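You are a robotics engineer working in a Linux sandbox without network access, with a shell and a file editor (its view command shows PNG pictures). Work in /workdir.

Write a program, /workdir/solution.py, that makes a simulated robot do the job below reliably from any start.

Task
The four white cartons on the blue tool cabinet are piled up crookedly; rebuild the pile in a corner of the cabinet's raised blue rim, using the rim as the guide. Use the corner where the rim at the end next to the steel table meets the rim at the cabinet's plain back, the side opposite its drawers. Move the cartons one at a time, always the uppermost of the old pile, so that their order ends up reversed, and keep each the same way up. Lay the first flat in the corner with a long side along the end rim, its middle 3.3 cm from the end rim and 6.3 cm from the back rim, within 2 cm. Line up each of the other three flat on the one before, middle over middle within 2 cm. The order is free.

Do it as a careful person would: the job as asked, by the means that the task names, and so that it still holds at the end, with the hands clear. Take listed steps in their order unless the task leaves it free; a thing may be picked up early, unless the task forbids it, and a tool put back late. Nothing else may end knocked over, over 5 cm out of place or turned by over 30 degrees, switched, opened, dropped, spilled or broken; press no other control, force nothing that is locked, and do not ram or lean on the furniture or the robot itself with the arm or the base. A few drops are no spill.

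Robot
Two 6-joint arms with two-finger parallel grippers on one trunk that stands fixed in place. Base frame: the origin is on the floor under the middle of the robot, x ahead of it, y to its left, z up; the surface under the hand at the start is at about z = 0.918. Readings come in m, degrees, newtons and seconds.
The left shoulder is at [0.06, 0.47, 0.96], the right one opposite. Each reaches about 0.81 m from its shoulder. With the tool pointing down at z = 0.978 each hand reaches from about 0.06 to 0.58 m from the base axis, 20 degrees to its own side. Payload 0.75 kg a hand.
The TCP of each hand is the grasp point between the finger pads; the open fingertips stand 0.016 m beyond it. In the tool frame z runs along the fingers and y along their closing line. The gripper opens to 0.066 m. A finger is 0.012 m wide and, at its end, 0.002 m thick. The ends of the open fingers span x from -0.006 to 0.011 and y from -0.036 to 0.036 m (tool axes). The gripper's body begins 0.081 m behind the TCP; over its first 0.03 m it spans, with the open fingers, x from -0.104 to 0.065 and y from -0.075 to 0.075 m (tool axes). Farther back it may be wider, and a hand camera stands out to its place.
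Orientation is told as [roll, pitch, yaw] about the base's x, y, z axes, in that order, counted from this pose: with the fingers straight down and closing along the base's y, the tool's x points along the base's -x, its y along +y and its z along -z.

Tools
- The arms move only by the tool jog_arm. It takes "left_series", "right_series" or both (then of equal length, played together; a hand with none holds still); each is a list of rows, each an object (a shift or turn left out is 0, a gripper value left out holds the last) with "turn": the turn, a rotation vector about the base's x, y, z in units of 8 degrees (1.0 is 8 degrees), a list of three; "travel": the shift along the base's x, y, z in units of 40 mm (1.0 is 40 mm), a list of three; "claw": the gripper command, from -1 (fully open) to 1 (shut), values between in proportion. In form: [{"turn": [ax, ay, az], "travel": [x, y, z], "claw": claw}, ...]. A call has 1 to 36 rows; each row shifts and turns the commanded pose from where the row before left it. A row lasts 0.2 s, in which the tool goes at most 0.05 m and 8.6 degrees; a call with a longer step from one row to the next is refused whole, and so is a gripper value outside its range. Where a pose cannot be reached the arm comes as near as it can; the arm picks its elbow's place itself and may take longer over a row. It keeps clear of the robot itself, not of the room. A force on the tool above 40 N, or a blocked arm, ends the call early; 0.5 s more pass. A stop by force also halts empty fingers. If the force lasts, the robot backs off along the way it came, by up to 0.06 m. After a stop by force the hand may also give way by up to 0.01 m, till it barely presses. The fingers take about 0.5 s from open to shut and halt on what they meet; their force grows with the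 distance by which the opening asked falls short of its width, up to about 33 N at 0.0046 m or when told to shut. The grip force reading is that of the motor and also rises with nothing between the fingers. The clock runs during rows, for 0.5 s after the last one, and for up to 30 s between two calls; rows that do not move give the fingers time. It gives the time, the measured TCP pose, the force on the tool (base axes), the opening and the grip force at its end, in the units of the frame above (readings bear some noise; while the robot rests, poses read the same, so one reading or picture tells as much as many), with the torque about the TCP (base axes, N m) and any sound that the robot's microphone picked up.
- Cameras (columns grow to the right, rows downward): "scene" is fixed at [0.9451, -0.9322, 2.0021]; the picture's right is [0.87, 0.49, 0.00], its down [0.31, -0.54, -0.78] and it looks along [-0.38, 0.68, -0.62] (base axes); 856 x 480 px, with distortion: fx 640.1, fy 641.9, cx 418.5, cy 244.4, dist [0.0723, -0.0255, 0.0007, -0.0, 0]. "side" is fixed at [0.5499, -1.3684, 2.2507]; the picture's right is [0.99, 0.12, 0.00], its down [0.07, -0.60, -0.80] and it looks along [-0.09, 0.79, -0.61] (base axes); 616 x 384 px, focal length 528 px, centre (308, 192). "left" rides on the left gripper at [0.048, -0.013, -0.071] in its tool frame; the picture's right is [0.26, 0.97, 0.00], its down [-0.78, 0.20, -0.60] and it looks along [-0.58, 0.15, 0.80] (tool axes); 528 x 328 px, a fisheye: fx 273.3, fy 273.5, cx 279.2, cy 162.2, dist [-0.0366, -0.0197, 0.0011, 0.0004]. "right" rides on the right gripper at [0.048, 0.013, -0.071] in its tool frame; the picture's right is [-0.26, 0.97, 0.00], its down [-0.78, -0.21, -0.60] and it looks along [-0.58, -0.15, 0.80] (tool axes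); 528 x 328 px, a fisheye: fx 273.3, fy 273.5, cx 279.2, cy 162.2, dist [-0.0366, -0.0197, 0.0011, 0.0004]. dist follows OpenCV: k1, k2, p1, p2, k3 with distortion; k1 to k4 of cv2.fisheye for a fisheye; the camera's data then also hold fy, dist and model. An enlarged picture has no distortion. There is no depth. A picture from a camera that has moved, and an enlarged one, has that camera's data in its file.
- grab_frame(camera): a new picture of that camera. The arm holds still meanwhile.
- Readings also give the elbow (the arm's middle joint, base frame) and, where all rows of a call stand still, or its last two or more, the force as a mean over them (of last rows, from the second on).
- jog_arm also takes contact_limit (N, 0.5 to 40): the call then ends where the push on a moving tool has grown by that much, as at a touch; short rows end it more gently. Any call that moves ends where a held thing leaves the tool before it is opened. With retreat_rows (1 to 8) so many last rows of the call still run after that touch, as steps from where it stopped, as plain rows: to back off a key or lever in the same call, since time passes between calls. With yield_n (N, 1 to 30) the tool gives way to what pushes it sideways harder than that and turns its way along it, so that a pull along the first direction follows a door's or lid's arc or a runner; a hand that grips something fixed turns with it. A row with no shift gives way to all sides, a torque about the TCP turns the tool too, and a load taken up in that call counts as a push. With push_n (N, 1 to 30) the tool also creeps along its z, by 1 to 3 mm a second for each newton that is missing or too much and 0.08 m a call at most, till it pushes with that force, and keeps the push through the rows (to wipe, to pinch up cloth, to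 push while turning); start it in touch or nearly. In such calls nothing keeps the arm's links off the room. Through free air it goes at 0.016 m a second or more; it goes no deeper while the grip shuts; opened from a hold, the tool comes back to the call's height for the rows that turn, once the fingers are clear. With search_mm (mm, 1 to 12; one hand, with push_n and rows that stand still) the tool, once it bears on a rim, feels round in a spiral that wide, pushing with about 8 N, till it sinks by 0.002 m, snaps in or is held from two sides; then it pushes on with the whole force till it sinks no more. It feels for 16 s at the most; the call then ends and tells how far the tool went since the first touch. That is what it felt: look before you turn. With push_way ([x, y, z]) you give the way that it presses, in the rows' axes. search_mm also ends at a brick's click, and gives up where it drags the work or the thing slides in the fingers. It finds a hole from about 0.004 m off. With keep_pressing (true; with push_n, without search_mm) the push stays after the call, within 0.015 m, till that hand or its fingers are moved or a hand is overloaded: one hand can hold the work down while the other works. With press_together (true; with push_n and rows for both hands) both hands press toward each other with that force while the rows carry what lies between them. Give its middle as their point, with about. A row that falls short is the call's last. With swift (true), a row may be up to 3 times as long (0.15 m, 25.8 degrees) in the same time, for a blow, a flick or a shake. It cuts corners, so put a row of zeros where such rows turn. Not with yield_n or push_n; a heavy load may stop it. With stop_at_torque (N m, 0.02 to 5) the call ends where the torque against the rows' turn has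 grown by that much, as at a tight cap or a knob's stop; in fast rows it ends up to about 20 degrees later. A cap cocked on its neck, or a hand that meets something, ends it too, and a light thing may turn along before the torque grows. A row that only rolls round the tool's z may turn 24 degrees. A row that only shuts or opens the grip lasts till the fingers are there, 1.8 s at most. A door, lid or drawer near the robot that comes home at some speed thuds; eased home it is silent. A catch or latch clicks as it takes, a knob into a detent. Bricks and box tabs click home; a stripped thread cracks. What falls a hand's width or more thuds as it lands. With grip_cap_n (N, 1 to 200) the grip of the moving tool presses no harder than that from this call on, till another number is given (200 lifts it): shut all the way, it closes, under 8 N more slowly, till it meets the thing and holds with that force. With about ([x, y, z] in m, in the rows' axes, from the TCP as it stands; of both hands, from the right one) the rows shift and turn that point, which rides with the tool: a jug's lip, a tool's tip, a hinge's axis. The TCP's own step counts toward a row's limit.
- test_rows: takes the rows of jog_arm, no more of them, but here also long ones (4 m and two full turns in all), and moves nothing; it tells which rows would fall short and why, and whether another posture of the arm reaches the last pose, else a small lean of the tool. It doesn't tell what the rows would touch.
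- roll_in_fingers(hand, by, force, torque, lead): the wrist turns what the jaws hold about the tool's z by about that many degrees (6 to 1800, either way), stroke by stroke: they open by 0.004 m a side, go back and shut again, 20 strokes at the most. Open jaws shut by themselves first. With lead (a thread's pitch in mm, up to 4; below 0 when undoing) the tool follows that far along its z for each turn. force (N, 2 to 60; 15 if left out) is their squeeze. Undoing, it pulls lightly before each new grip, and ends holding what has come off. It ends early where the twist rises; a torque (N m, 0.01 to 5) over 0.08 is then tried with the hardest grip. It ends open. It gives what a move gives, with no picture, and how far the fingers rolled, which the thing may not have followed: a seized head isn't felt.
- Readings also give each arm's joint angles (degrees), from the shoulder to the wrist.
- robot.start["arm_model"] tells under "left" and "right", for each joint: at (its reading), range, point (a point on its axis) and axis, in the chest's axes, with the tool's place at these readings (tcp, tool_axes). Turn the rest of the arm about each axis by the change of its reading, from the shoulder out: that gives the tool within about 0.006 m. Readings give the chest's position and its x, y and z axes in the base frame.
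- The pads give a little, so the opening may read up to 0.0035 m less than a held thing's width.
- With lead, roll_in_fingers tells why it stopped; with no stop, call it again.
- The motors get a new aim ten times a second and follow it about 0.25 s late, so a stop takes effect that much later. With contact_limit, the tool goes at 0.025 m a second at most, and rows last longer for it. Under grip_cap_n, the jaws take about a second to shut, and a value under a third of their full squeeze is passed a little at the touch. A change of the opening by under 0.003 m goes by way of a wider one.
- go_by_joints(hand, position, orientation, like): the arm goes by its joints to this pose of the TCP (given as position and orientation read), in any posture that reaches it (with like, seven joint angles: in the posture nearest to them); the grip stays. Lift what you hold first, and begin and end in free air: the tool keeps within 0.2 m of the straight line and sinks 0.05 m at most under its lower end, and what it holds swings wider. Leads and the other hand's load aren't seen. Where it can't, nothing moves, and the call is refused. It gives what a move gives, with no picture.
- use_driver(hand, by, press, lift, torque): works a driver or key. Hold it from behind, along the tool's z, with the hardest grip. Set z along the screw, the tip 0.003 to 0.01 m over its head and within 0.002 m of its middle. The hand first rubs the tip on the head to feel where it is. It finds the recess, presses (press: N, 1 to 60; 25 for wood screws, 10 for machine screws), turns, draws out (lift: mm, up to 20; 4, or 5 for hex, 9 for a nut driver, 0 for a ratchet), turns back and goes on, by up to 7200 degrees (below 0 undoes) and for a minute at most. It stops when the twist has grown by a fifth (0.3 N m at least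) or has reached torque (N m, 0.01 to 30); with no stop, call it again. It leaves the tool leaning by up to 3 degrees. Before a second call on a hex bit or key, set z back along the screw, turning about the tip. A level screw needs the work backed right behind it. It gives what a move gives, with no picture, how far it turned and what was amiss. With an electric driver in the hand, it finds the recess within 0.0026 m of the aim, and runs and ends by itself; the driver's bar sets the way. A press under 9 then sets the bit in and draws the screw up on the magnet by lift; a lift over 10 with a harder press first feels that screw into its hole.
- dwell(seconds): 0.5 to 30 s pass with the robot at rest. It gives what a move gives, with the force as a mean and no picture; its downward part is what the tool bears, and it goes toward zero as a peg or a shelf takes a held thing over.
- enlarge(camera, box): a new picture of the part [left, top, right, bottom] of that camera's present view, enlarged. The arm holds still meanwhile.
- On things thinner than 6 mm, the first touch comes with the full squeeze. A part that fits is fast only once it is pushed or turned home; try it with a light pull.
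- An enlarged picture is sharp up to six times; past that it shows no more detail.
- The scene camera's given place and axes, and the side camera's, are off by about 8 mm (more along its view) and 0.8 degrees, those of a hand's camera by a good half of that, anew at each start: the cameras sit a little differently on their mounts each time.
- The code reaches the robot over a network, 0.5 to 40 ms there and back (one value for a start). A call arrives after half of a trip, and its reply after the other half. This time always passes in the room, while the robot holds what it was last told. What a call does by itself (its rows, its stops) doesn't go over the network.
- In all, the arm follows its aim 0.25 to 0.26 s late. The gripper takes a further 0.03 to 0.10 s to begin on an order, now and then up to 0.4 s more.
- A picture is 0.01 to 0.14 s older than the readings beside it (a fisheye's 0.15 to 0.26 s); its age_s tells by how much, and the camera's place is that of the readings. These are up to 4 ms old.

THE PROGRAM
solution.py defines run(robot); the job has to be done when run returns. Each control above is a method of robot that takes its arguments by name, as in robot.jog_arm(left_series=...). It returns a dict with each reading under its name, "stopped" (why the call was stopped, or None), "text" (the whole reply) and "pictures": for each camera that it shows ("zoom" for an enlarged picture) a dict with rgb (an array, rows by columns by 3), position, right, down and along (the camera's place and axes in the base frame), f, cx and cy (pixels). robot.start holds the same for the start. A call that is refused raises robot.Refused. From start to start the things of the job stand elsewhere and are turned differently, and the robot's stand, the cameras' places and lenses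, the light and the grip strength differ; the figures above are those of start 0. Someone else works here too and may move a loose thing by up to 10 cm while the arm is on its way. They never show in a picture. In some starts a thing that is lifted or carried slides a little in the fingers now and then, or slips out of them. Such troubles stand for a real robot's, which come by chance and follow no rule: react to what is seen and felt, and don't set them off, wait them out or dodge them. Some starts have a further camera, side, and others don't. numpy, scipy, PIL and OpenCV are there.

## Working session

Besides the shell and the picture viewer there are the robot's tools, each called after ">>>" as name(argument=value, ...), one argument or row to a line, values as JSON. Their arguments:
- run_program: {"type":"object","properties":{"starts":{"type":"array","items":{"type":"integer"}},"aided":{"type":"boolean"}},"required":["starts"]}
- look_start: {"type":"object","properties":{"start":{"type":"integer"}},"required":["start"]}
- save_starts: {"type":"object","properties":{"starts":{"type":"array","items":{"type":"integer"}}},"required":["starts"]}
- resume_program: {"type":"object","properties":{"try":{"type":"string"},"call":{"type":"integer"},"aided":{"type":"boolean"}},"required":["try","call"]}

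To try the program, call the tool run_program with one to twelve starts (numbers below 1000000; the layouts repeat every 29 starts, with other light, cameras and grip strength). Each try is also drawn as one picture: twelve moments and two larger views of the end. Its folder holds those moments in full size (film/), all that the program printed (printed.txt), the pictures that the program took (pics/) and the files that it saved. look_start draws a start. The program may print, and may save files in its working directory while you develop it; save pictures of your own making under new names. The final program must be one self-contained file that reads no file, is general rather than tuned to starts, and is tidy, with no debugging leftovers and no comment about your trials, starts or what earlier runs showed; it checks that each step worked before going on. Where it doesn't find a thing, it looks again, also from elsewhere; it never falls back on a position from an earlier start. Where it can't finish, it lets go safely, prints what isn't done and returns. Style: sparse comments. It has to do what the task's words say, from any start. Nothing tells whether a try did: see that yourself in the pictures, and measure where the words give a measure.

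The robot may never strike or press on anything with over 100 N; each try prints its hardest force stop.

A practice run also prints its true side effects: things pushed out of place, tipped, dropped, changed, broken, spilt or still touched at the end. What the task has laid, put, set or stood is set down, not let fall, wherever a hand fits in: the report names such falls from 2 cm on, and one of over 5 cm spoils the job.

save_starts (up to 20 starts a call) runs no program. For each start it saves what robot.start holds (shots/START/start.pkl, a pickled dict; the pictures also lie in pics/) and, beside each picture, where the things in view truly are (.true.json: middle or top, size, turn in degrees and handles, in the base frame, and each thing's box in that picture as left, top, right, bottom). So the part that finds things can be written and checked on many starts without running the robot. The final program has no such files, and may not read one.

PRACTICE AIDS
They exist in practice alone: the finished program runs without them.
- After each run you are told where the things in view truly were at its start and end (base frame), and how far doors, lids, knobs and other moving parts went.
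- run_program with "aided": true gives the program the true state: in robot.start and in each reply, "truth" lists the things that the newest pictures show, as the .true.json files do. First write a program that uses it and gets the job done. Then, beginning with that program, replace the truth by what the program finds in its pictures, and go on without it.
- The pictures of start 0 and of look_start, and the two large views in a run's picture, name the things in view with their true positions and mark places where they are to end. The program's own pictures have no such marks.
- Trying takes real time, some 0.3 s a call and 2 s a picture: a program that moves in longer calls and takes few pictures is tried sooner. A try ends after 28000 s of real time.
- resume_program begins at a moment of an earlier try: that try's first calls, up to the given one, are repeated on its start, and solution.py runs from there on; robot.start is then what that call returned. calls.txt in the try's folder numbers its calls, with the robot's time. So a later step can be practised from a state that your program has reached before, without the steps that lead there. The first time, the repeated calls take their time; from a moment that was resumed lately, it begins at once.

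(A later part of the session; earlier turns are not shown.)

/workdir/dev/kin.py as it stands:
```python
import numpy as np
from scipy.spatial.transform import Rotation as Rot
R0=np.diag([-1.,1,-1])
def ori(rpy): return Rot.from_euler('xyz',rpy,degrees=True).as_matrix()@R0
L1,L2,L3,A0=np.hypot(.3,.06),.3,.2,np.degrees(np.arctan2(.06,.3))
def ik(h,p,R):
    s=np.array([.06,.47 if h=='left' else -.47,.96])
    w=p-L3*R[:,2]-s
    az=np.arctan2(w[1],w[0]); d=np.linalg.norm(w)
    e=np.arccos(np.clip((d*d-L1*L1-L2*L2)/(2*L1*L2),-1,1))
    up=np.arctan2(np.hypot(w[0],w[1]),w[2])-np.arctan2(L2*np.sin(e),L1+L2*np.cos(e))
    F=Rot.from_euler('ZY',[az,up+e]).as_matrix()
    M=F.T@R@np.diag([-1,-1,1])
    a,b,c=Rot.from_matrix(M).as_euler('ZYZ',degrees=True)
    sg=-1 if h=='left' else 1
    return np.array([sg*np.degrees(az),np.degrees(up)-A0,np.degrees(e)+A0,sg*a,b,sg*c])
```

View /workdir/view/a.png

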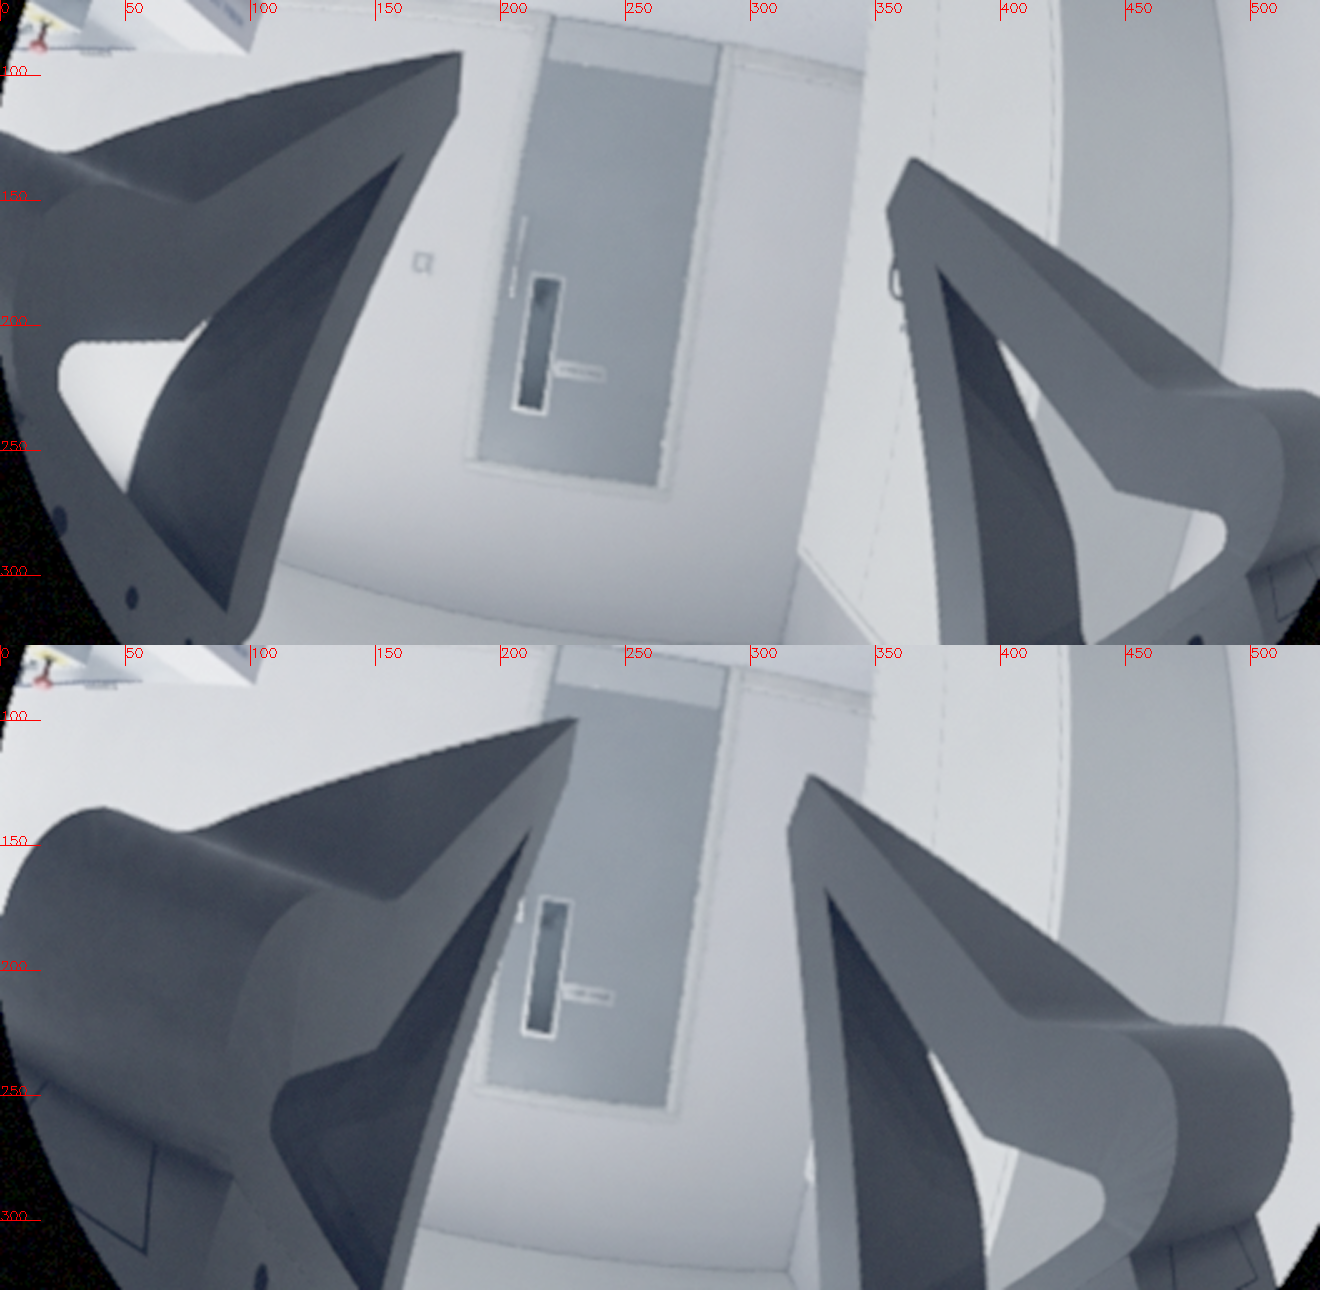

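```bash
cd /workdir; cat > solution.py <<'E'
import numpy as np, pickle, time
from scipy.spatial.transform import Rotation as Rot
R0=np.diag([-1.,1,-1])
def ori(rpy): return Rot.from_euler('xyz',rpy,degrees=True).as_matrix()@R0
LOG=[];MOV=[]
def run(robot):
    S={'last':robot.start}
    last=robot.start
    cmd={h:(np.array(last[h+'_position']),ori(last[h+'_orientation'])) for h in('left','right')}
    def rows(h,p,R,claw=None,step=0.035,still=0):
        p0,Ra=cmd[h]
        rv=Rot.from_matrix(R@Ra.T).as_rotvec(degrees=True)
        n=int(max(1,np.ceil(np.linalg.norm(p-p0)/step),np.ceil(np.linalg.norm(rv)/7)))
        r=[{'travel':list((p-p0)/n/0.04),'turn':list(rv/n/8)} for _ in range(n)]+[{} for _ in range(still)]
        if claw is not None: r[0]['claw']=claw
        return r
    def go(h,p,rpy,tag='',**k):
        p=np.array(p,float);R=ori(rpy)
        r=robot.jog_arm(**{h+'_series':rows(h,p,R,**k)})
        cmd[h]=(p,R)
        if r['stopped']: cmd[h]=(np.array(r[h+'_position']),ori(r[h+'_orientation'])); print(r['text'][:300])
        S['last']=r; MOV.append((tag,h,p,R,r))
        return r
    def pic(c):
        r=robot.grab_frame(camera=c); LOG.append((c,r['pictures'][c],S['last'],r.get('truth')))
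    pic('scene')
    go('right',[0.25,-0.47,1.25],[0,0,0])
    go('right',[0.2,-0.25,1.2],[0,-50,0]); pic('right')
    go('left',[0.35,0.3,1.15],[0,-50,0]); pic('left')
    go('left',[0.30,0.3,1.2],[0,0,0]); pic('left')
    for h,p,o in (('left',[0.50,0.14,1.10],[0,-25,0]),('right',[0.343,-0.067,0.98],[0,-10,0])):
        p=np.array(p)
        go(h,p+[-0.05,0,0.05],o,'pre'); pic(h); go(h,p,o,'arr'); pic(h)
        for ax,tag in((2,'z'),(1,'y'),(0,'x')):
            for d in (4,8,12,16,20,16,12,8,4,0):
                q=p.copy(); q[ax]+=d/1000*(1 if ax==2 else -1 if ax==0 or h=='right' else 1)
                go(h,q,o,tag+str(d))
                if d in(20,0): pic(h)
        go(h,p+[-0.03,0,0.04],o,'up'); go(h,p+[-0.03,0,0.04],o,'still'); go(h,p+[-0.03,0,0.04],o,'still10',still=10)
        r=robot.dwell(seconds=3); MOV.append(('dwell',h,*cmd[h],r))
        go(h,p,o,'slow',step=0.005); go(h,p,o,'still10',still=10)
        if h=='left':
            go(h,[0.40,0.14,1.12],[0,-25,0]); pic(h)
            go(h,[0.36,0.0,0.98],[0,-30,0]); pic(h)
            go(h,[0.36,0.3,0.98],[0,-10,-50]); pic(h)
            go(h,[0.30,0.3,1.2],[0,0,0]); pic(h)
            go('right',[0.28,-0.1,1.15],[0,0,0]); pic('right')
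    go('right',[0.36,0.0,0.98],[0,-30,40]); pic('right')
    pickle.dump(LOG,open('log.pkl','wb'));pickle.dump(MOV,open('mov.pkl','wb'))
E
```

```text
(no output)
```

>>> run_program(
  starts=[13],
  aided=true,
)

```text
start 13: the program ran to its end; ended at 95 s after 112 calls; force stops 0; side effects: none; picture: runs/005_start13/film.png
truly, at the start (base frame, m): white carton middle [0.495, 0.123, 1.03], turned -95.0 degrees; tool cabinet top top [0.5, 0.23, 0.89], turned 90.0 degrees; white carton middle [0.485, 0.128, 0.99], turned -74.0 degrees; white carton middle [0.496, 0.123, 0.95], turned -108.0 degrees; white carton middle [0.49, 0.123, 0.91], turned -90.0 degrees; spray cleaner trigger middle [0.34, -0.457, 1.143], turned to -0.0 degrees (shut 0.0, open 20.0); spray cleaner middle [0.34, -0.42, 1.053], turned 90.0 degrees; drain jug middle [0.49, -0.41, 0.99], turned 90.0 degrees; ink pad middle [0.335, -0.65, 0.926], turned 90.0 degrees; sponge middle [0.495, -0.575, 0.934]; rubber stamp middle [0.34, -0.78, 0.957], turned 90.0 degrees; batch record pad middle [0.485, -0.73, 0.921], turned 90.0 degrees
truly, at the end (base frame, m): white carton middle [0.495, 0.123, 1.03], turned -95.0 degrees; tool cabinet top top [0.5, 0.23, 0.89], turned 90.0 degrees; white carton middle [0.485, 0.128, 0.99], turned -74.0 degrees; white carton middle [0.496, 0.123, 0.95], turned -108.0 degrees; white carton middle [0.49, 0.123, 0.91], turned -90.0 degrees; top tool cabinet drawer middle [0.596, 0.23, 0.808], slid to 0.0 (shut 0.0, open 0.375); second tool cabinet drawer middle [0.596, 0.23, 0.722], slid to 0.0 (shut 0.0, open 0.375); spray cleaner middle [0.34, -0.42, 1.053], turned 90.0 degrees; drain jug middle [0.49, -0.41, 0.99],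 turned 90.0 degrees
truly, parts that move: spray cleaner trigger turns from 0 (shut) to 20 (open) degrees: -0 at the start, -0 to -0 on the way, -0 at the end; top tool cabinet drawer slides from 0 (shut) to 375 (open) mm: 0 at the start, 0 to 0 on the way, 0 at the end; second tool cabinet drawer slides from 0 (shut) to 375 (open) mm: 0 at the start, 0 to 0 on the way, 0 at the end; third tool cabinet drawer slides from 0 (shut) to 375 (open) mm: 0 at the start, 0 to 0 on the way, 0 at the end
```

```bash
cd /workdir; sed -i 's/M=F.T@R@np.diag(\[-1,-1,1\])/M=F.T@R/' dev/kin.py; python3 -c "
from dev.kin import *
import pickle
M=pickle.load(open('runs/005_start13/mov.pkl','rb'))
f=lambda v,s='%5.1f':' '.join(s%x for x in v)
for tag,h,p,R,r in M[4:]:
    q=ik(h,np.array(r[h+'_position']),ori(r[h+'_orientation'])); qc=ik(h,p,R)
    print(h[0],'%-5s'%tag[:5],f(qc[:3]),'|',f(qc-q,'%4.1f'),'|',f((np.array(r[h+'_position'])-p)*1000,'%4.1f'))
"
```

```text
l pre    47.2  23.5  42.8 |  0.3  0.8 -1.0 -0.6 -0.3  0.1 | -2.8  3.6 -0.1
l arr    42.9  29.1  43.8 |  0.0  1.3 -1.4 -0.2  0.5 -0.3 | -3.1  2.0  4.4
l z4     42.9  29.5  42.2 |  0.0  1.4 -2.6 -0.2  1.2 -0.3 | -2.9  2.1 -1.3
l z8     42.9  30.0  40.6 |  0.1  1.1 -2.0 -0.2  1.0 -0.2 | -1.9  1.8 -0.9
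l z12    42.9  30.6  38.9 |  0.1  1.1 -2.0 -0.3  1.0 -0.3 | -1.9  1.8 -0.5
l z16    42.9  31.2  37.0 |  0.1  1.4 -2.7 -0.3  1.4 -0.4 | -1.9  1.7 -1.8
l z20    42.9  31.8  35.0 |  0.1  1.7 -3.6 -0.3  1.9 -0.6 | -2.0  1.7 -3.1
l z16    42.9  31.2  37.0 |  0.1  0.9 -1.5 -0.3  0.8 -0.1 | -1.2  1.2 -0.3
l z12    42.9  30.6  38.9 |  0.1  0.3 -1.4 -0.3  0.6  0.1 | -0.5  0.4 -4.9
l z8     42.9  30.0  40.6 |  0.1 -0.0 -1.2 -0.3  0.7  0.1 |  0.4 -0.3 -7.1
l z4     42.9  29.5  42.2 |  0.1 -0.6 -0.9 -0.3  0.4  0.0 |  0.8 -0.9 -10.8
l z0     42.9  29.1  43.8 |  0.1 -0.9 -0.3 -0.3  0.1  0.1 |  1.3 -1.2 -10.5
l y4     42.5  28.2  45.3 | -0.0 -1.8 -0.4 -0.3  0.2 -0.1 |  2.2 -3.8 -19.2
l y8     42.2  27.4  46.7 | -0.1 -1.6 -0.7 -0.2  0.3 -0.2 |  1.5 -3.4 -19.1
l y12    41.8  26.5  48.1 | -0.2 -1.5 -1.0 -0.2  0.5 -0.4 |  1.2 -4.0 -20.3
l y16    41.5  25.8  49.4 | -0.0 -1.7 -0.5 -0.2  0.3 -0.2 |  2.3 -3.5 -19.5
l y20    41.1  25.0  50.6 | -0.0 -1.8 -0.3 -0.2  0.1 -0.1 |  2.5 -3.5 -18.8
l y16    41.5  25.8  49.4 |  0.3 -1.0 -1.3 -0.3  0.6  0.1 |  2.5  0.4 -17.5
l y12    41.8  26.5  48.1 |  0.3 -0.2 -1.9 -0.5  0.9  0.2 |  0.6  1.0 -12.4
l y8     42.2  27.4  46.7 |  0.3  0.6 -1.9 -0.4  1.0  0.1 | -0.7  1.8 -5.4
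l y4     42.5  28.2  45.3 |  0.3  0.9 -1.6 -0.5  0.8  0.2 | -1.0  2.2 -0.9
l y0     42.9  29.1  43.8 |  0.3  0.8 -1.6 -0.5  0.9  0.2 | -0.3  2.5 -1.4
l x4     43.2  28.1  45.4 |  0.4 -0.0 -0.8 -0.5  0.5  0.2 |  1.2  1.2 -5.1
l x8     43.5  27.2  46.9 |  0.4 -1.0 -0.7 -0.6  0.3  0.3 |  2.6  0.4 -13.8
l x12    43.9  26.3  48.4 |  0.2 -1.7 -0.4 -0.4 -0.0  0.2 |  2.4 -1.8 -18.6
l x16    44.2  25.5  49.8 |  0.2 -1.5 -0.8 -0.4  0.3  0.0 |  2.3 -1.7 -19.0
l x20    44.5  24.7  51.1 |  0.1 -1.7 -0.3 -0.5  0.1  0.1 |  2.4 -2.6 -18.1
l x16    44.2  25.5  49.8 |  0.0 -0.9 -1.3 -0.3  0.5 -0.1 |  0.2 -1.5 -15.9
l x12    43.9  26.3  48.4 | -0.1 -0.1 -1.3 -0.2  0.7 -0.2 | -1.2 -1.5 -7.7
l x8     43.5  27.2  46.9 | -0.1  0.8 -1.6 -0.2  0.8 -0.3 | -2.7 -0.3 -1.8
l x4     43.2  28.1  45.4 | -0.1  1.0 -1.9 -0.2  1.0 -0.2 | -2.7  0.4 -1.7
l x0     42.9  29.1  43.8 | -0.1  1.2 -2.4 -0.2  1.2 -0.4 | -2.9  0.8 -2.3
l up     45.4  26.8  39.5 |  0.4 -1.1 -2.8 -0.6  1.7  0.1 |  5.2 -2.1 -25.3
l still  45.4  26.8  39.5 |  0.4 -1.0 -2.9 -0.5  1.7 -0.1 |  4.8 -1.9 -24.7
l still  45.4  26.8  39.5 |  0.4 -1.0 -2.5 -0.5  1.5  0.0 |  4.7 -1.9 -22.9
l dwell  45.4  26.8  39.5 |  0.4 -0.8 -2.5 -0.6  1.5 -0.0 |  4.3 -1.6 -21.1
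l slow   42.9  29.1  43.8 | -0.1  0.8 -0.5 -0.2  0.1 -0.2 | -2.5  0.6  4.4
l still  42.9  29.1  43.8 | -0.1  0.8 -0.8 -0.2  0.3 -0.2 | -2.5  0.8  3.0
l        52.3  12.5  65.6 |  0.4 -1.4 -0.3 -0.4  0.6  0.3 |  4.6 -2.6 -13.7
l        66.9  32.6  62.7 | -0.1  1.0 -2.4 -0.1  0.6 -0.2 | -4.0  5.2 -3.7
l        27.3  -6.5 113.5 |  0.7 -1.3  0.7 -0.9 -0.9  0.8 |  1.4  0.4 -4.2
l        35.3  -6.4  69.6 |  0.8 -0.0  0.9 -0.4 -0.7  0.7 |  0.5  3.0  4.2
r        59.3  20.1  44.4 |  0.2  0.4 -3.4  1.2  3.0  0.5 |  7.0  1.0 -13.4
r pre    63.8  17.9  72.2 |  1.0 -1.8 -0.1  0.2  1.4  1.0 | 10.5  1.6 -14.4
r arr    58.4  23.6  72.8 |  0.4 -1.0 -0.7  0.6  1.4 -0.0 |  5.2 -1.0 -11.8
r z4     58.4  23.5  72.2 |  0.4 -1.1 -1.4  0.7  2.3 -0.0 |  5.7 -0.7 -15.9
r z8     58.4  23.5  71.6 |  0.4 -1.2 -1.7  0.7  2.3 -0.0 |  5.0 -1.7 -18.5
r z12    58.4  23.4  70.9 |  0.4 -1.2 -1.6  0.7  2.2 -0.1 |  5.3 -1.4 -18.4
r z16    58.4  23.3  70.2 |  0.4 -1.3 -1.5  0.6  2.1 -0.2 |  5.5 -1.4 -18.8
r z20    58.4  23.3  69.6 |  0.4 -1.3 -1.8  0.7  2.2 -0.2 |  5.3 -1.6 -20.0
r z16    58.4  23.3  70.2 |  0.4 -1.4 -1.2  0.7  1.7 -0.0 |  5.5 -1.4 -17.6
r z12    58.4  23.4  70.9 |  0.4 -1.3 -1.1  0.7  1.7  0.1 |  5.6 -1.3 -16.4
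r z8     58.4  23.5  71.6 |  0.4 -1.2 -1.1  0.7  1.7  0.2 |  5.3 -1.3 -15.6
r z4     58.4  23.5  72.2 |  0.4 -1.1 -1.0  0.6  1.6  0.2 |  5.3 -1.4 -14.2
r z0     58.4  23.6  72.8 |  0.4 -1.0 -0.8  0.6  1.7  0.3 |  5.8 -0.7 -12.3
r y4     58.1  22.9  74.0 |  0.2 -1.7 -0.6  0.7  1.5 -0.0 |  4.8  0.9 -17.2
r y8     57.8  22.2  75.1 |  0.2 -2.4 -0.8  0.7  1.7 -0.3 |  4.3  0.4 -23.7
r y12    57.6  21.5  76.2 |  0.1 -3.1 -0.5  0.6  1.4 -0.3 |  4.2  0.8 -28.5
r y16    57.3  20.8  77.2 |  0.2 -3.2 -0.8  0.6  1.6 -0.3 |  4.3  0.2 -30.4
r y20    57.0  20.2  78.3 |  0.2 -3.2 -0.7  0.7  1.7 -0.3 |  4.7  0.5 -29.7
r y16    57.3  20.8  77.2 |  0.5 -2.5 -1.7  0.7  2.0 -0.0 |  4.7 -3.6 -29.3
r y12    57.6  21.5  76.2 |  0.6 -1.7 -1.8  0.6  2.3  0.1 |  5.9 -3.4 -23.6
r y8     57.8  22.2  75.1 |  0.6 -1.1 -1.5  0.6  2.1  0.2 |  6.5 -3.1 -16.9
r y4     58.1  22.9  74.0 |  0.6 -0.7 -1.7  0.6  2.2  0.2 |  5.9 -3.4 -14.9
r y0     58.4  23.6  72.8 |  0.7 -0.8 -1.5  0.6  1.9  0.3 |  6.9 -3.7 -14.2
r x4     58.8  23.2  73.5 |  0.7 -1.2 -0.9  0.6  1.8  0.3 |  7.7 -1.8 -14.3
r x8     59.2  22.8  74.2 |  0.6 -1.7 -0.6  0.6  1.6  0.1 |  7.2 -0.7 -16.9
r x12    59.6  22.3  74.9 |  0.5 -2.0 -0.6  0.6  1.6  0.0 |  6.7  0.0 -18.9
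r x16    60.0  21.9  75.5 |  0.6 -2.4 -0.4  0.6  1.4  0.3 |  7.7 -0.8 -22.4
r x20    60.5  21.5  76.2 |  0.6 -2.9 -0.4  0.5  1.4  0.2 |  7.3 -0.3 -25.3
r x16    60.0  21.9  75.5 |  0.1 -2.4 -1.0  0.6  1.5 -0.2 |  3.1 -0.1 -25.1
r x12    59.6  22.3  74.9 |  0.1 -2.0 -1.4  0.6  1.7 -0.2 |  2.7 -1.5 -23.9
r x8     59.2  22.8  74.2 |  0.3 -1.6 -1.5  0.7  1.9 -0.2 |  3.8 -2.1 -20.8
r x4     58.8  23.2  73.5 |  0.2 -1.2 -1.3  0.8  1.7 -0.3 |  3.6 -1.3 -16.4
r x0     58.4  23.6  72.8 |  0.2 -0.8 -1.4  0.8  1.9 -0.2 |  3.6 -1.2 -13.9
r up     61.6  19.9  71.1 |  0.6 -3.1 -1.6  0.6  2.2  0.3 |  8.1 -0.2 -33.7
r still  61.6  19.9  71.1 |  0.6 -3.1 -1.3  0.6  1.9  0.2 |  7.8  0.1 -32.6
r still  61.6  19.9  71.1 |  0.6 -3.0 -1.3  0.6  2.0  0.2 |  7.9  0.5 -31.2
r dwell  61.6  19.9  71.1 |  0.5 -3.0 -1.1  0.7  1.9  0.2 |  7.8  0.9 -29.9
r slow   58.4  23.6  72.8 |  0.2 -0.9 -0.5  0.7  1.3 -0.2 |  4.5  0.2 -10.2
r still  58.4  23.6  72.8 |  0.2 -1.0 -0.6  0.7  1.4 -0.2 |  4.6  0.3 -11.2
r        61.2  22.3  79.5 |  0.4 -2.2 -1.2  0.8  2.0 -0.8 |  5.0 -1.5 -25.8
```

```bash
mkdir -p /workdir/src; cd /workdir; cat > src/p1_vision.py <<'E'
"""Restack four cartons in the rim corner of the tool cabinet.

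A wire model of rim, cartons and fingers is fitted to the edges in the pictures. The fit steers the
fingers round each carton and the carton onto its place. What one arm cannot carry all the way is set
down where the other arm can take it.
"""
import itertools

import cv2
import numpy as np
from scipy.ndimage import map_coordinates
from scipy.spatial.transform import Rotation

CARTON = np.array([0.122, 0.060, 0.040])
MAT = np.array([0.44, 0.66])
MAT_Z = 0.89
RIM_WIDTH = 0.010
RIM_HEIGHT = 0.010
FROM_BACK_RIM = 0.063
FROM_END_RIM = 0.033

DEG = np.pi / 180
EX, EY, EZ = np.eye(3)
TOOL_DOWN = np.diag([-1.0, 1.0, -1.0])
HANDS = ("left", "right")

# Finger outline in the tool frame, y counted outward from the finger's inner face.
FINGER_TIP = np.array([0.0060, 0.0, 0.016])
FINGER_TIP_FAR = np.array([-0.0060, 0.0, 0.016])
FINGER_BACK = np.array([0.0180, 0.022, -0.035])
FINGER_ROOT_FAR = np.array([-0.025, 0.0, -0.060])
FINGER_HULL = np.array([[0.008, 0.003, 0.018], [0.008, -0.001, 0.018], [-0.008, -0.001, 0.018],
                        [-0.032, -0.001, -0.075], [0.030, -0.001, -0.052], [0.030, 0.030, -0.040],
                        [0.020, 0.040, -0.075], [0.030, -0.001, -0.075]])

LIGHT_ON_DARK, ANY_EDGE, BLUE_EDGE = range(3)
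BINS = 16


def turn(rotvec):
    return Rotation.from_rotvec(rotvec).as_matrix()


def rotvec(matrix):
    return Rotation.from_matrix(matrix).as_rotvec()


def norm(v):
    return np.linalg.norm(v, axis=-1)


def unit(v):
    return v / np.maximum(norm(v), 1e-12)[..., None]


def spread(metres, degrees):
    return np.r_[np.broadcast_to(metres, 3), np.broadcast_to(degrees, 3) * DEG]


class Frame:
    """A pose, given in its parent's frame or else in the room's."""

    def __init__(self, R=None, t=(0, 0, 0), parent=None):
        self.R = np.eye(3) if R is None else np.array(R, float)
        self.t = np.array(t, float)
        self.parent = parent

    def pose(self):
        if self.parent is None:
            return self.R, self.t
        R, t = self.parent.pose()
        return R @ self.R, R @ self.t + t

    def to_room(self, points):
        R, t = self.pose()
        return np.asarray(points) @ R.T + t

    def to_local(self, points):
        R, t = self.pose()
        return (np.asarray(points) - t) @ R

    def attach(self, parent):
        R, t = self.pose()
        self.parent = parent
        if parent is not None:
            R, t = parent.pose()[0].T @ R, parent.to_local(t)
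        self.R, self.t = R, t

    def rides_on(self, other):
        return self is other or (self.parent is not None and self.parent.rides_on(other))


class Box(Frame):
    def __init__(self, size, R=None, t=(0, 0, 0), parent=None):
        super().__init__(R, t, parent)
        self.half = np.array(size, float) / 2

    def blocks(self, eye, points, reach=1.0, grow=0.0):
        """Which of the sight lines from eye to points pass through the box."""
        start = self.to_local(eye)
        way = self.to_local(points) - start
        way = np.where(np.abs(way) < 1e-9, 1e-9, way)
        a, b = (-self.half - grow - start) / way, (self.half + grow - start) / way
        enter, leave = np.minimum(a, b).max(-1), np.maximum(a, b).min(-1)
        return (enter < leave) & (leave > 0) & (enter < reach)

    def distance(self, points):
        out = np.abs(self.to_local(points)) - self.half
        return norm(np.maximum(out, 0)) + np.minimum(out.max(-1), 0)

    def corners(self):
        return self.to_room(np.array(list(itertools.product((-1, 1), repeat=3))) * self.half)


def box_edges(half, step):
    """Points along a box's edges with their direction, the normals of the two faces there and an edge number."""
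    parts = []
    for axis, sa, sb in itertools.product(range(3), (-1, 1), (-1, 1)):
        along, na, nb = np.eye(3)[axis], sa * np.eye(3)[(axis + 1) % 3], sb * np.eye(3)[(axis + 2) % 3]
        count = max(2, int(2 * half[axis] / step))
        s = (np.arange(count) + 0.5) / count * 2 - 1
        points = (na + nb) * half + np.outer(s * (half[axis] - 0.001), along)
        parts.append([points] + [np.tile(v, (count, 1)) for v in (along, na, nb)] + [np.full(count, len(parts))])
    return [np.concatenate(column) for column in zip(*parts)]


CARTON_EDGES = box_edges(CARTON / 2, 0.002)


class Cabinet(Frame):
    """Origin in the middle of the mat; x runs from the plain back to the drawers, y away from the steel table."""

    def __init__(self, x, y, yaw):
        super().__init__(turn(EZ * yaw), (x, y, MAT_Z))
        self.rims = []
        for axis, sign in itertools.product((0, 1), (-1, 1)):
            size = np.r_[MAT + 2 * RIM_WIDTH, 2 * RIM_HEIGHT]
            size[axis] = RIM_WIDTH
            self.rims.append(Box(size, t=np.eye(3)[axis] * sign * (MAT[axis] + RIM_WIDTH) / 2, parent=self))

    def over_mat(self, points, margin=0.0):
        return (np.abs(self.to_local(points)[..., :2]) < MAT / 2 + margin).all(-1)

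    def rim_lines(self, eye, step=0.004):
        """The rim's outline from eye: near sides show against the mat, far sides against the room."""
        eye = self.to_local(eye)
        parts = []
        for axis, sign in itertools.product((0, 1), (-1, 1)):
            out, along = sign * np.eye(3)[axis], np.eye(3)[1 - axis]
            s = np.arange(-MAT[1 - axis] / 2 + step, MAT[1 - axis] / 2, step)
            beyond = eye @ out - MAT[axis] / 2
            lines = [(0.0, out)] if beyond > -0.3 * eye[2] else []
            lines += [(RIM_WIDTH, -out)] if beyond < 0 else []
            for offset, blue_side in lines:
                points = out * (MAT[axis] / 2 + offset) + EZ * RIM_HEIGHT + np.outer(s, along)
                parts.append([self.to_room(points), np.tile(self.R @ along, (len(s), 1)),
                              np.tile(self.R @ blue_side, (len(s), 1)), np.full(len(s), len(parts))])
        return [np.concatenate(column) for column in zip(*parts)]


class View:
    """A picture together with the frame of the camera that took it."""

    def __init__(self, picture, camera):
        self.camera = camera
        self.focal = np.array([picture["f"], picture.get("fy", picture["f"])])
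        self.centre = np.array([picture["cx"], picture["cy"]])
        self.model = picture.get("model")
        self.dist = np.array(picture.get("dist", np.zeros(5)))
        self.rgb = picture["rgb"]
        self.size = np.array(self.rgb.shape[1::-1])
        rgb = cv2.GaussianBlur(self.rgb.astype(np.float32), (0, 0), 0.8)
        self.grey = rgb.mean(2)
        balance = np.median((rgb[..., 2] + 2) / (rgb[..., 0] + 2))
        self.blue = rgb[..., 2] / np.clip(balance, 0.9, 1.4) - rgb[..., 0]
        self.hidden = np.zeros(self.grey.shape, np.uint8)
        self.screens = []
        self._maps = None

    def project(self, points):
        p = self.camera.to_local(points)
        k = self.dist
        if self.model == "fisheye":
            side = np.maximum(norm(p[..., :2]), 1e-9)
            angle = np.arctan2(side, p[..., 2])
            valid = angle < 1.1
            a2 = np.minimum(angle, 1.5) ** 2
            xy = p[..., :2] * (angle * (1 + a2 * (k[0] + a2 * (k[1] + a2 * (k[2] + a2 * k[3])))) / side)[..., None]
        else:
            xy = p[..., :2] / np.maximum(p[..., 2:], 1e-3)
            r2 = (xy ** 2).sum(-1)
            valid = (p[..., 2] > 0.01) & (r2 < 2.5)
            r2 = np.minimum(r2, 2.5)
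            x, y = xy[..., 0], xy[..., 1]
            skew = np.stack([2 * k[2] * x * y + k[3] * (r2 + 2 * x * x), k[2] * (r2 + 2 * y * y) + 2 * k[3] * x * y], -1)
            xy = xy * (1 + r2 * (k[0] + r2 * (k[1] + r2 * k[4])))[..., None] + skew
        return xy * self.focal + self.centre - 0.5, valid

    def pixel(self, uv):
        return tuple(np.clip(np.rint(uv[..., i]), 0, self.size[i] - 1).astype(int) for i in (1, 0))

    def in_picture(self, uv, margin=3):
        return ((uv > margin) & (uv < self.size - 1 - margin)).all(-1)

    def sees(self, points, boxes=()):
        uv, valid = self.project(points)
        valid &= self.in_picture(uv) & (self.hidden[self.pixel(uv)] == 0)
        eye = self.camera.pose()[1]
        for box in (*boxes, *self.screens):
            valid &= ~box.blocks(eye, points, 0.999)
        return uv, valid

    def hide_fingers(self, tool, gap):
        for side in (-1, 1):
            hull = (FINGER_HULL + EY * gap / 2) * [1, side, 1]
            s = np.linspace(0, 1, 12)[:, None]
            for a, b, c in itertools.combinations(hull, 3):
                outline = np.concatenate([a + s * (b - a), b + s * (c - b), c + s * (a - c)])
                uv = self.project(tool.to_room(outline))[0]
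                cv2.fillPoly(self.hidden, [np.rint(uv).astype(np.int32)], 1)
        self.hidden = cv2.dilate(self.hidden, np.ones((3, 3), np.uint8))

    def edge_maps(self):
        """Distance to the nearest edge pixel, for each kind of edge and each direction."""
        if self._maps is None:
            level = cv2.GaussianBlur(self.grey, (0, 0), 2.0) + 25
            self._maps = np.empty((3, BINS) + self.grey.shape, np.uint8)
            for kind, image, least in ((LIGHT_ON_DARK, self.grey, 0.05), (ANY_EDGE, self.grey, 0.014),
                                       (BLUE_EDGE, self.blue, 0.02)):
                gx, gy = (cv2.Sobel(image, cv2.CV_32F, i, 1 - i) / 8 for i in (1, 0))
                ridge = cv2.Canny((gx * 64).astype(np.int16), (gy * 64).astype(np.int16), 32, 32, L2gradient=True)
                rows, cols = np.nonzero((ridge > 0) & (np.hypot(gx, gy) > least * level) & (self.hidden == 0))
                angle = np.arctan2(gy[rows, cols], gx[rows, cols]) * BINS / (2 * np.pi)
                period = BINS // 2 if kind == ANY_EDGE else BINS
                for b in range(period):
                    near = np.abs((angle - b + period / 2) % period - period / 2) < 0.9
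                    mask = np.ones(image.shape, np.uint8)
                    mask[rows[near], cols[near]] = 0
                    self._maps[kind, b::period] = np.minimum(cv2.distanceTransform(mask, cv2.DIST_L2, 5) * 3, 255)
        return self._maps

    def edge_distance(self, uv, normal, kind):
        direction = np.rint(np.arctan2(normal[..., 1], normal[..., 0]) * BINS / (2 * np.pi)).astype(int) % BINS
        return self.edge_maps()[(kind, direction) + self.pixel(uv)] / np.float32(3)

    def edge_offsets(self, uv, normal, kind, reach):
        """Offset along each normal to the best edge within reach pixels, and that edge's strength from 0 to 1."""
        steps = np.arange(-np.ceil(reach.max()) - 2, np.ceil(reach.max()) + 2.1, 0.5)
        along = normal[:, ::-1] * [1, -1]
        at = (uv[:, None, None] + steps[None, :, None, None] * normal[:, None, None]
              + np.array([-1.5, 0, 1.5])[None, None, :, None] * along[:, None, None])
        grey, blue = (map_coordinates(image, [at[..., 1], at[..., 0]], order=1, mode="nearest").mean(2)
                      for image in (self.grey, self.blue))
        profile = np.where((kind == BLUE_EDGE)[:, None], blue, grey)
        slope = (profile[:, 4:] - profile[:, :-4]) / 2
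        slope = np.where((kind == ANY_EDGE)[:, None], np.abs(slope), slope)
        contrast = slope / (grey[:, 2:-2] + 25) / np.array([0.05, 0.014, 0.02])[kind][:, None]
        steps = steps[3:-3]
        before, here, after = slope[:, :-2], slope[:, 1:-1], slope[:, 2:]
        contrast = np.where((here >= before) & (here > after) & (contrast[:, 1:-1] > 0.6), contrast[:, 1:-1], 0)
        merit = np.sqrt(contrast) * np.exp(-(steps / reach[:, None]) ** 2) * (np.abs(steps) <= reach[:, None])
        best = (np.arange(len(uv)), merit.argmax(1))
        bend = np.maximum(2 * here[best] - before[best] - after[best], 1e-6)
        offset = steps[best[1]] + np.clip(0.25 * (after[best] - before[best]) / bend, -0.25, 0.25)
        return offset, np.where(merit[best] > 0, np.minimum(contrast[best] / 1.5, 1), 0)


class Samples:
    """Points on the model's edges that one view should show, thinned to a few pixels apart."""

    def __init__(self, view, owner, points, along, inward, kind, line, error, boxes=()):
        uv, keep = view.sees(points, boxes)
        slope = np.stack([view.project(points + 1e-5 * e)[0] - uv for e in np.eye(3)], -1) / 1e-5
        normal = unit(np.einsum("nij,nj->ni", slope, along))[:, ::-1] * [1, -1]
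        normal *= np.where(np.einsum("ni,nij,nj->n", normal, slope, inward) < 0, -1, 1)[:, None]
        gap = np.minimum(np.r_[0, norm(np.diff(uv, axis=0))], 50)
        keep &= np.diff(np.cumsum(gap) // 5, prepend=-1) > 0
        self.view, self.owner = view, owner
        self.points, self.uv, self.slope, self.normal = points[keep], uv[keep], slope[keep], normal[keep]
        self.kind, self.line = np.broadcast_to(kind, len(points))[keep], line[keep]
        self.scale = view.focal[0] / norm(self.points - view.camera.pose()[1])
        self.sigma = np.hypot(0.6, error * self.scale)
        # Errors along one edge go together, so a long edge counts for less than its samples.
        self.weight = 1 / np.sqrt(1 + np.bincount(self.line, minlength=1)[self.line] / 6)

    def jacobian(self, frames):
        J = np.zeros((len(self.uv), 2, 6 * len(frames)))
        for i, frame in enumerate(frames):
            sign = int(self.owner.rides_on(frame)) - int(self.view.camera.rides_on(frame))
            if sign:
                axes = np.eye(3) if frame.parent is None else frame.parent.pose()[0]
                lever = (self.points - frame.pose()[1])[:, None]
                J[..., 6 * i:6 * i + 6] = sign * np.concatenate(
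                    [self.slope @ axes, np.cross(lever, self.slope) @ axes], -1)
        return J


def carton_samples(view, carton, cabinet, others):
    R = carton.pose()[0]
    eye = view.camera.pose()[1]
    local, along, na, nb, line = CARTON_EDGES
    sight = unit(carton.to_local(eye) - local)
    fa, fb = (sight * na).sum(1), (sight * nb).sum(1)
    outline = np.minimum(fa, fb) < 0
    shown = np.where(outline, np.maximum(fa, fb) > 0, np.minimum(fa, fb) > 0.05)
    points = carton.to_room(local[shown])
    way = points - eye
    behind = eye + way * ((cabinet.t[2] - eye[2]) / np.minimum(way[:, 2], -1e-6))[:, None]
    on_dark = outline[shown] & cabinet.over_mat(behind, -0.005)
    for other in others:
        on_dark &= ~other.blocks(eye, points, np.inf, 0.002)
    inward = -np.where((fa > fb)[:, None], nb, na)[shown] @ R.T
    screens = [Box(2 * box.half - 0.002, *box.pose()) for box in others] + cabinet.rims
    return Samples(view, carton, points, along[shown] @ R.T, inward, np.where(on_dark, LIGHT_ON_DARK, ANY_EDGE),
                   line[shown], 0.0004, screens)


def scene_samples(views, cabinet, cartons):
    found = []
    for view in views:
        points, along, blue_side, line = cabinet.rim_lines(view.camera.pose()[1])
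        found.append(Samples(view, cabinet, points, along, blue_side, BLUE_EDGE, line, 0.0008, cartons))
        found += [carton_samples(view, c, cabinet, [o for o in cartons if o is not c]) for c in cartons]
    return [s for s in found if len(s.uv)]


def finger_samples(view, tool, gap):
    s = np.linspace(0.04, 0.96, 40)[:, None]
    parts = []
    for side in (-1, 1):
        for a, b, outward in ((FINGER_TIP, FINGER_BACK, EX + EY), (FINGER_TIP_FAR, FINGER_ROOT_FAR, -EX),
                              (FINGER_TIP, FINGER_TIP_FAR, EZ)):
            parts.append([(a + s * (b - a) + EY * gap / 2) * [1, side, 1], np.tile((b - a) * [1, side, 1], (len(s), 1)),
                          np.tile(outward * [1, side, 1], (len(s), 1)), np.full(len(s), len(parts))])
    points, along, outward, line = (np.concatenate(column) for column in zip(*parts))
    R = tool.pose()[0]
    return [Samples(view, tool, tool.to_room(points), along @ R.T, outward @ R.T, LIGHT_ON_DARK, line, 0.0002)]


class Fit:
    """Moves frames, each within its spread, till the model's edges lie on those in the pictures."""

    def __init__(self, sampler, spreads):
        self.sampler = sampler
        self.frames = list(spreads)
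        self.sigma = np.maximum(np.concatenate([spreads[f] for f in self.frames]), 1e-7)
        self.origin = [(f.R.copy(), f.t.copy()) for f in self.frames]
        self.x = np.zeros(len(self.sigma))
        self.covariance = np.eye(len(self.sigma))
        self.matches = []

    def apply(self, x):
        self.x = x
        for frame, (R, t), step in zip(self.frames, self.origin, (x * self.sigma).reshape(-1, 6)):
            frame.R, frame.t = turn(step[3:]) @ R, t + step[:3]
        return self

    def search(self, tries=40, width=24.0, seed=0):
        """Coarse alignment from many random starts; gives the distinct outcomes, best first."""
        samples = self.sampler()
        size = len(self.x)
        if not samples:
            return [self.x]
        J = [(s.jacobian(self.frames) * self.sigma).astype(np.float32) for s in samples]
        across = [np.einsum("ni,nij->nj", s.normal, j) for s, j in zip(samples, J)]
        X = np.random.default_rng(seed).normal(size=(tries, size)) * min(1.0, width / 24)
        X[0] = 0
        for w in np.geomspace(width, 2.5, 10):
            H, g, score = np.tile(np.eye(size), (tries, 1, 1)), -(X + self.x), 0.0
            for s, j, a in zip(samples, J, across):
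                uv = s.uv + (j @ X.T).transpose(2, 0, 1)
                d, ahead, behind = (s.view.edge_distance(uv + k * 1.5 * s.normal, s.normal, s.kind) for k in (0, 1, -1))
                trust = s.weight * np.where(s.kind == ANY_EDGE, 0.4, 1) * s.view.in_picture(uv, 0)
                pull = trust / (1 + (d / w) ** 2) ** 2 / (w / 2) ** 2
                H += (a.T * pull[:, None]) @ a
                g += (pull * d * np.clip((behind - ahead) / 3, -1, 1)) @ a
                score += (trust / (1 + (d / (1.5 + s.sigma)) ** 2)).sum(1)
            X += np.linalg.solve(H, g[..., None])[..., 0]
        X += self.x
        everything = np.concatenate(across)
        best = []
        for x in X[np.argsort(0.5 * (X ** 2).sum(1) - score)]:
            if all(np.percentile(np.abs(everything @ (x - other)), 90) > 3 for other in best):
                best.append(x)
        return best

    def refine(self, reaches=(6, 4, 3, 2.5)):
        size = len(self.x)
        for reach in reaches:
            samples = self.sampler()
            if not samples:
                self.matches = []
                return self
            J = np.concatenate([np.einsum("ni,nij->nj", s.normal, s.jacobian(self.frames)) for s in samples]) * self.sigma
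            found = [s.view.edge_offsets(s.uv, s.normal, s.kind, reach + s.sigma) for s in samples]
            offset, strength = (np.concatenate(column) for column in zip(*found))
            sigma = np.concatenate([s.sigma for s in samples])
            trust = strength * np.concatenate([s.weight for s in samples])
            step = np.zeros(size)
            for slack in (reach / 2, reach / 4, 0.0, 0.0):
                width = np.hypot(sigma, slack)
                weight = trust / (1 + ((offset - J @ step) / (1.5 * width)) ** 2) ** 2 / width ** 2
                H = np.eye(size) + (J.T * weight) @ J
                step = np.linalg.solve(H, J.T @ (weight * offset) - self.x)
            self.apply(self.x + step)
        self.covariance = np.linalg.inv(H)
        hit = (np.abs(offset - J @ step) < 0.5 + 1.5 * sigma) * strength
        self.matches = list(zip(samples, np.split(hit, np.cumsum([len(s.uv) for s in samples])[:-1])))
        return self

    def merit(self):
        gain = sum((s.weight * np.where(s.kind == ANY_EDGE, 0.6 * (hit - 0.2), hit - 0.4)).sum() for s, hit in self.matches)
        return gain - 0.5 * (self.x ** 2).sum()

    def solve(self, tries=40, keep=3, width=24.0):
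        outcomes = []
        for x in self.search(tries, width)[:keep]:
            self.apply(x).apply(self.search(4, 8.0)[0]).refine((5, 3))
            outcomes.append((self.merit(), self.x))
        return self.apply(max(outcomes, key=lambda o: o[0])[1]).refine((3, 2.5))

    def support(self, owner, view=None):
        """Share of an object's edges in sight that were found, and how many samples that rests on."""
        parts = [(s.weight * np.where(s.kind == ANY_EDGE, 0.5, 1), hit) for s, hit in self.matches
                 if s.owner is owner and view in (None, s.view)]
        total = sum(w.sum() for w, _ in parts)
        return (sum(w @ hit for w, hit in parts) / total if total else 0.0), sum(len(w) for w, _ in parts)

    def doubt(self, frame):
        i = 6 * self.frames.index(frame)
        return np.sqrt(np.diag(self.covariance)[i:i + 6]) * self.sigma[i:i + 6]
E
cat > dev/tools.py <<'E'
import sys,pickle,json,glob,cv2,numpy as np,importlib.util,types
sys.path.insert(0,'/workdir')
def load(parts=None):
    m=types.ModuleType('S')
    for f in sorted(glob.glob('/workdir/src/p*.py'))[:parts]:
        exec(compile(open(f).read(),f,'exec'),m.__dict__)
    return m
def fmt(v,s='%6.1f'): return ' '.join(s%x for x in np.ravel(v))
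def draw(view,fit=None,samples=None,scale=1,gamma=0.8):
    im=(255*(view.rgb[:,:,::-1]/255.)**gamma).astype(np.uint8)
    im=cv2.resize(im,None,fx=scale,fy=scale,interpolation=cv2.INTER_CUBIC)
    ms=fit.matches if fit else [(s,np.ones(len(s.uv))) for s in samples]
    for s,hit in ms:
        if s.view is view:
            for uv,h,k in zip(s.uv,hit,s.kind):
                c=(0,0,255) if h<0.2 else [(0,255,0),(0,200,255),(255,255,0)][k]
                cv2.circle(im,tuple(np.rint(((uv+.5)*scale-.5)*4).astype(int)),4,c,-1,cv2.LINE_AA,2)
    return im
def sheet(ims,cols,name,width=None):
    h=max(i.shape[0] for i in ims);w=max(i.shape[1] for i in ims)
    c=np.zeros((h*((len(ims)+cols-1)//cols),w*cols,3),np.uint8)
    for n,i in enumerate(ims): c[n//cols*h:n//cols*h+i.shape[0],n%cols*w:n%cols*w+i.shape[1]]=i
    if width: c=cv2.resize(c,None,fx=width/c.shape[1],fy=width/c.shape[1],interpolation=cv2.INTER_AREA)
    cv2.imwrite('/workdir/view/'+name,c)
def label(im,t): cv2.putText(im,str(t),(5,18),0,0.55,(0,255,255),2); return im
def start(s): return pickle.load(open(f'/workdir/shots/{s}/start.pkl','rb'))
def things(s):
    t=[]
    for f in glob.glob(f'/workdir/shots/{s}/pics/*.true.json'): t+=json.load(open(f))['things']
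    return t
def truth(S,t,cab=None):
    c={tuple(x['centre']):x for x in t if 'carton' in x['name']}
    top=([x['top'] for x in t if x['name']=='tool cabinet top'] or [cab])[0]
    return S.Cabinet(top[0],top[1],0),[S.Box(S.CARTON,S.turn(S.EZ*np.radians(x['yaw']+90)),x['centre']) for x in sorted(c.values(),key=lambda x:x['centre'][2])]
def camframe(S,p): return S.Frame(np.array([p['right'],p['down'],p['along']]).T,p['position'])
E
cat > /tmp/f.py <<'E'
from dev.tools import *
from dev.kin import ori
from scipy.optimize import least_squares
S=load(1)
L=pickle.load(open('runs/004_start26/log.pkl','rb'))
# hand-picked finger points: name, finger side, gap, pixel
obs=[('A',-1,.066,184.4,90.8),('B',-1,.066,183.2,116.8),('C',-1,.066,28.8,130.8),('E',-1,.066,78,151.2),('F',-1,.066,161.2,130.8),('G',-1,.066,90.8,314.4),
('A',1,.066,364.8,133.2),('B',1,.066,354.4,152.8),('C',1,.066,496,224.8),('E',1,.066,460,224.8),('F',1,.066,375.2,176.4),('D',-1,.066,104.8,316)]
for n,s,x,y in [('A',-1,578,717),('B',-1,568,778),('C',-1,192,832),('E',-1,392,900),('F',-1,528,832),('A',1,810,774),('B',1,786,830),('C',1,1168,1025),('E',1,1022,1018),('F',1,825,887)]:
    obs.append((n,s,.0327,x/2.5,(y-645)/2.5+70))
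c,p,r,t=L[8]
tool=S.Frame(ori(r['left_orientation']),r['left_position'])
cam=camframe(S,p); cam.attach(tool); tool.R=np.eye(3); tool.t=np.zeros(3)
R0,t0=cam.R.copy(),cam.t.copy(); v=S.View(p,cam)
names='ABCDEFG'
def res(x):
    cam.t=t0+x[:3]; cam.R=S.turn(x[3:6])@R0
    P=dict(zip(names,x[6:].reshape(-1,3)))
    e=[v.project((P[n]+S.EY*g/2)*[1,s,1])[0]+.5-[a,b] for n,s,g,a,b in obs]
    return np.r_[np.ravel(e),x[:3]/.004,x[3:6]/.005,[P[n][1]/.0003 for n in 'BDEFG'],(P['B'][2]-.016)/.0005,(P['A'][0]+P['B'][0])/.001]
x0=np.r_[np.zeros(6),np.ravel([[.006,0,.016],[-.006,0,.016],[.02,.02,-.03],[-.02,0,-.06],[.02,0,-.03],[0,0,0],[-.02,0,-.06]])]
o=least_squares(res,x0); print(fmt(o.x[:3]*1000),fmt(o.x[3:6]*57.3)); 
for n,P in zip(names,o.x[6:].reshape(-1,3)): print(n,fmt(P*1000))
print(fmt(o.fun,'%.1f'))
E
PYTHONPATH=. python3 /tmp/f.py
```

```text
Traceback (most recent call last):
  File "/tmp/f.py", line 1, in <module>
    from dev.tools import *
  File "/workdir/dev/tools.py", line 1, in <module>
    import sys,pickle,json,glob,cv2,numpy as np,importlib.util,types
ModuleNotFoundError: No module named 'cv2'
```

```bash
cd /workdir; echo $PYTHONPATH; cat > py <<'E'
#!/bin/bash
cd /workdir; PYTHONPATH=/workdir:$PYTHONPATH OMP_NUM_THREADS=1 OPENBLAS_NUM_THREADS=1 exec python3 "$@"
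E
chmod +x py; ./py /tmp/f.py
```

```text
  -3.6    4.7    1.3    0.7   -0.0    0.7
A    5.2    0.1   15.2
B   -5.1    0.0   16.0
C   17.7   21.3  -38.9
D  -14.9    0.0  -56.2
E   18.8    2.8  -41.5
F    0.5    0.8   -5.1
G   -7.3   -0.0  -58.8
0.1 0.2 0.1 -1.2 -3.4 -0.5 -3.4 -0.7 -0.6 1.0 0.0 0.0 0.6 -0.9 -0.1 0.3 1.9 0.4 4.4 1.1 1.1 1.1 0.0 0.0 -0.6 1.0 -0.4 1.2 -0.7 -0.1 5.9 1.0 3.2 -1.9 -0.4 -0.4 -0.3 -0.4 -5.2 -1.2 -4.2 -0.8 -1.3 0.4 -0.9 1.2 0.3 2.5 -0.1 2.3 0.1 0.0 9.5 2.5 -0.0 -0.0 0.1
```

```bash
cd /workdir; sed -i "s|\[P\[n\]\[1\]/.0003 for n in 'BDEFG'\]|[P[n][1]/.0003 for n in 'B'],(P['D'][1]-P['G'][1])/.0003|" /tmp/f.py; ./py /tmp/f.py; python3 -c "
import cv2,numpy as np,pickle
L=pickle.load(open('runs/004_start26/log.pkl','rb'))
im=L[12][1]['rgb'][:,:,::-1]
im=(255*(im/255.)**0.55).astype(np.uint8)[70:,50:]
cv2.imwrite('view/a.png',cv2.resize(im,None,fx=2,fy=2,interpolation=cv2.INTER_CUBIC))"
```

```text
  -2.9    2.5    0.8   -0.1   -0.0    0.0
A    4.8    0.8   16.8
B   -4.7    0.2   16.0
C   17.5   23.1  -38.4
D -305.7  116.5    8.1
E   15.8    6.7  -38.2
F   -2.1    2.9   -1.0
G -259.7  116.5   -7.9
1.1 0.0 0.9 -1.2 -3.0 -0.2 -0.0 0.5 0.3 1.1 0.0 0.0 0.2 -0.6 -0.1 0.5 1.0 -0.0 0.0 0.3 -0.7 0.9 0.0 0.0 -0.5 0.9 0.5 1.3 0.0 0.2 0.0 -0.2 0.7 -2.4 0.8 0.1 0.5 -0.1 -3.2 -1.2 0.1 -0.5 0.9 1.0 -0.7 0.6 0.2 -0.3 -0.1 0.1 0.7 0.0 -0.0 0.1
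```

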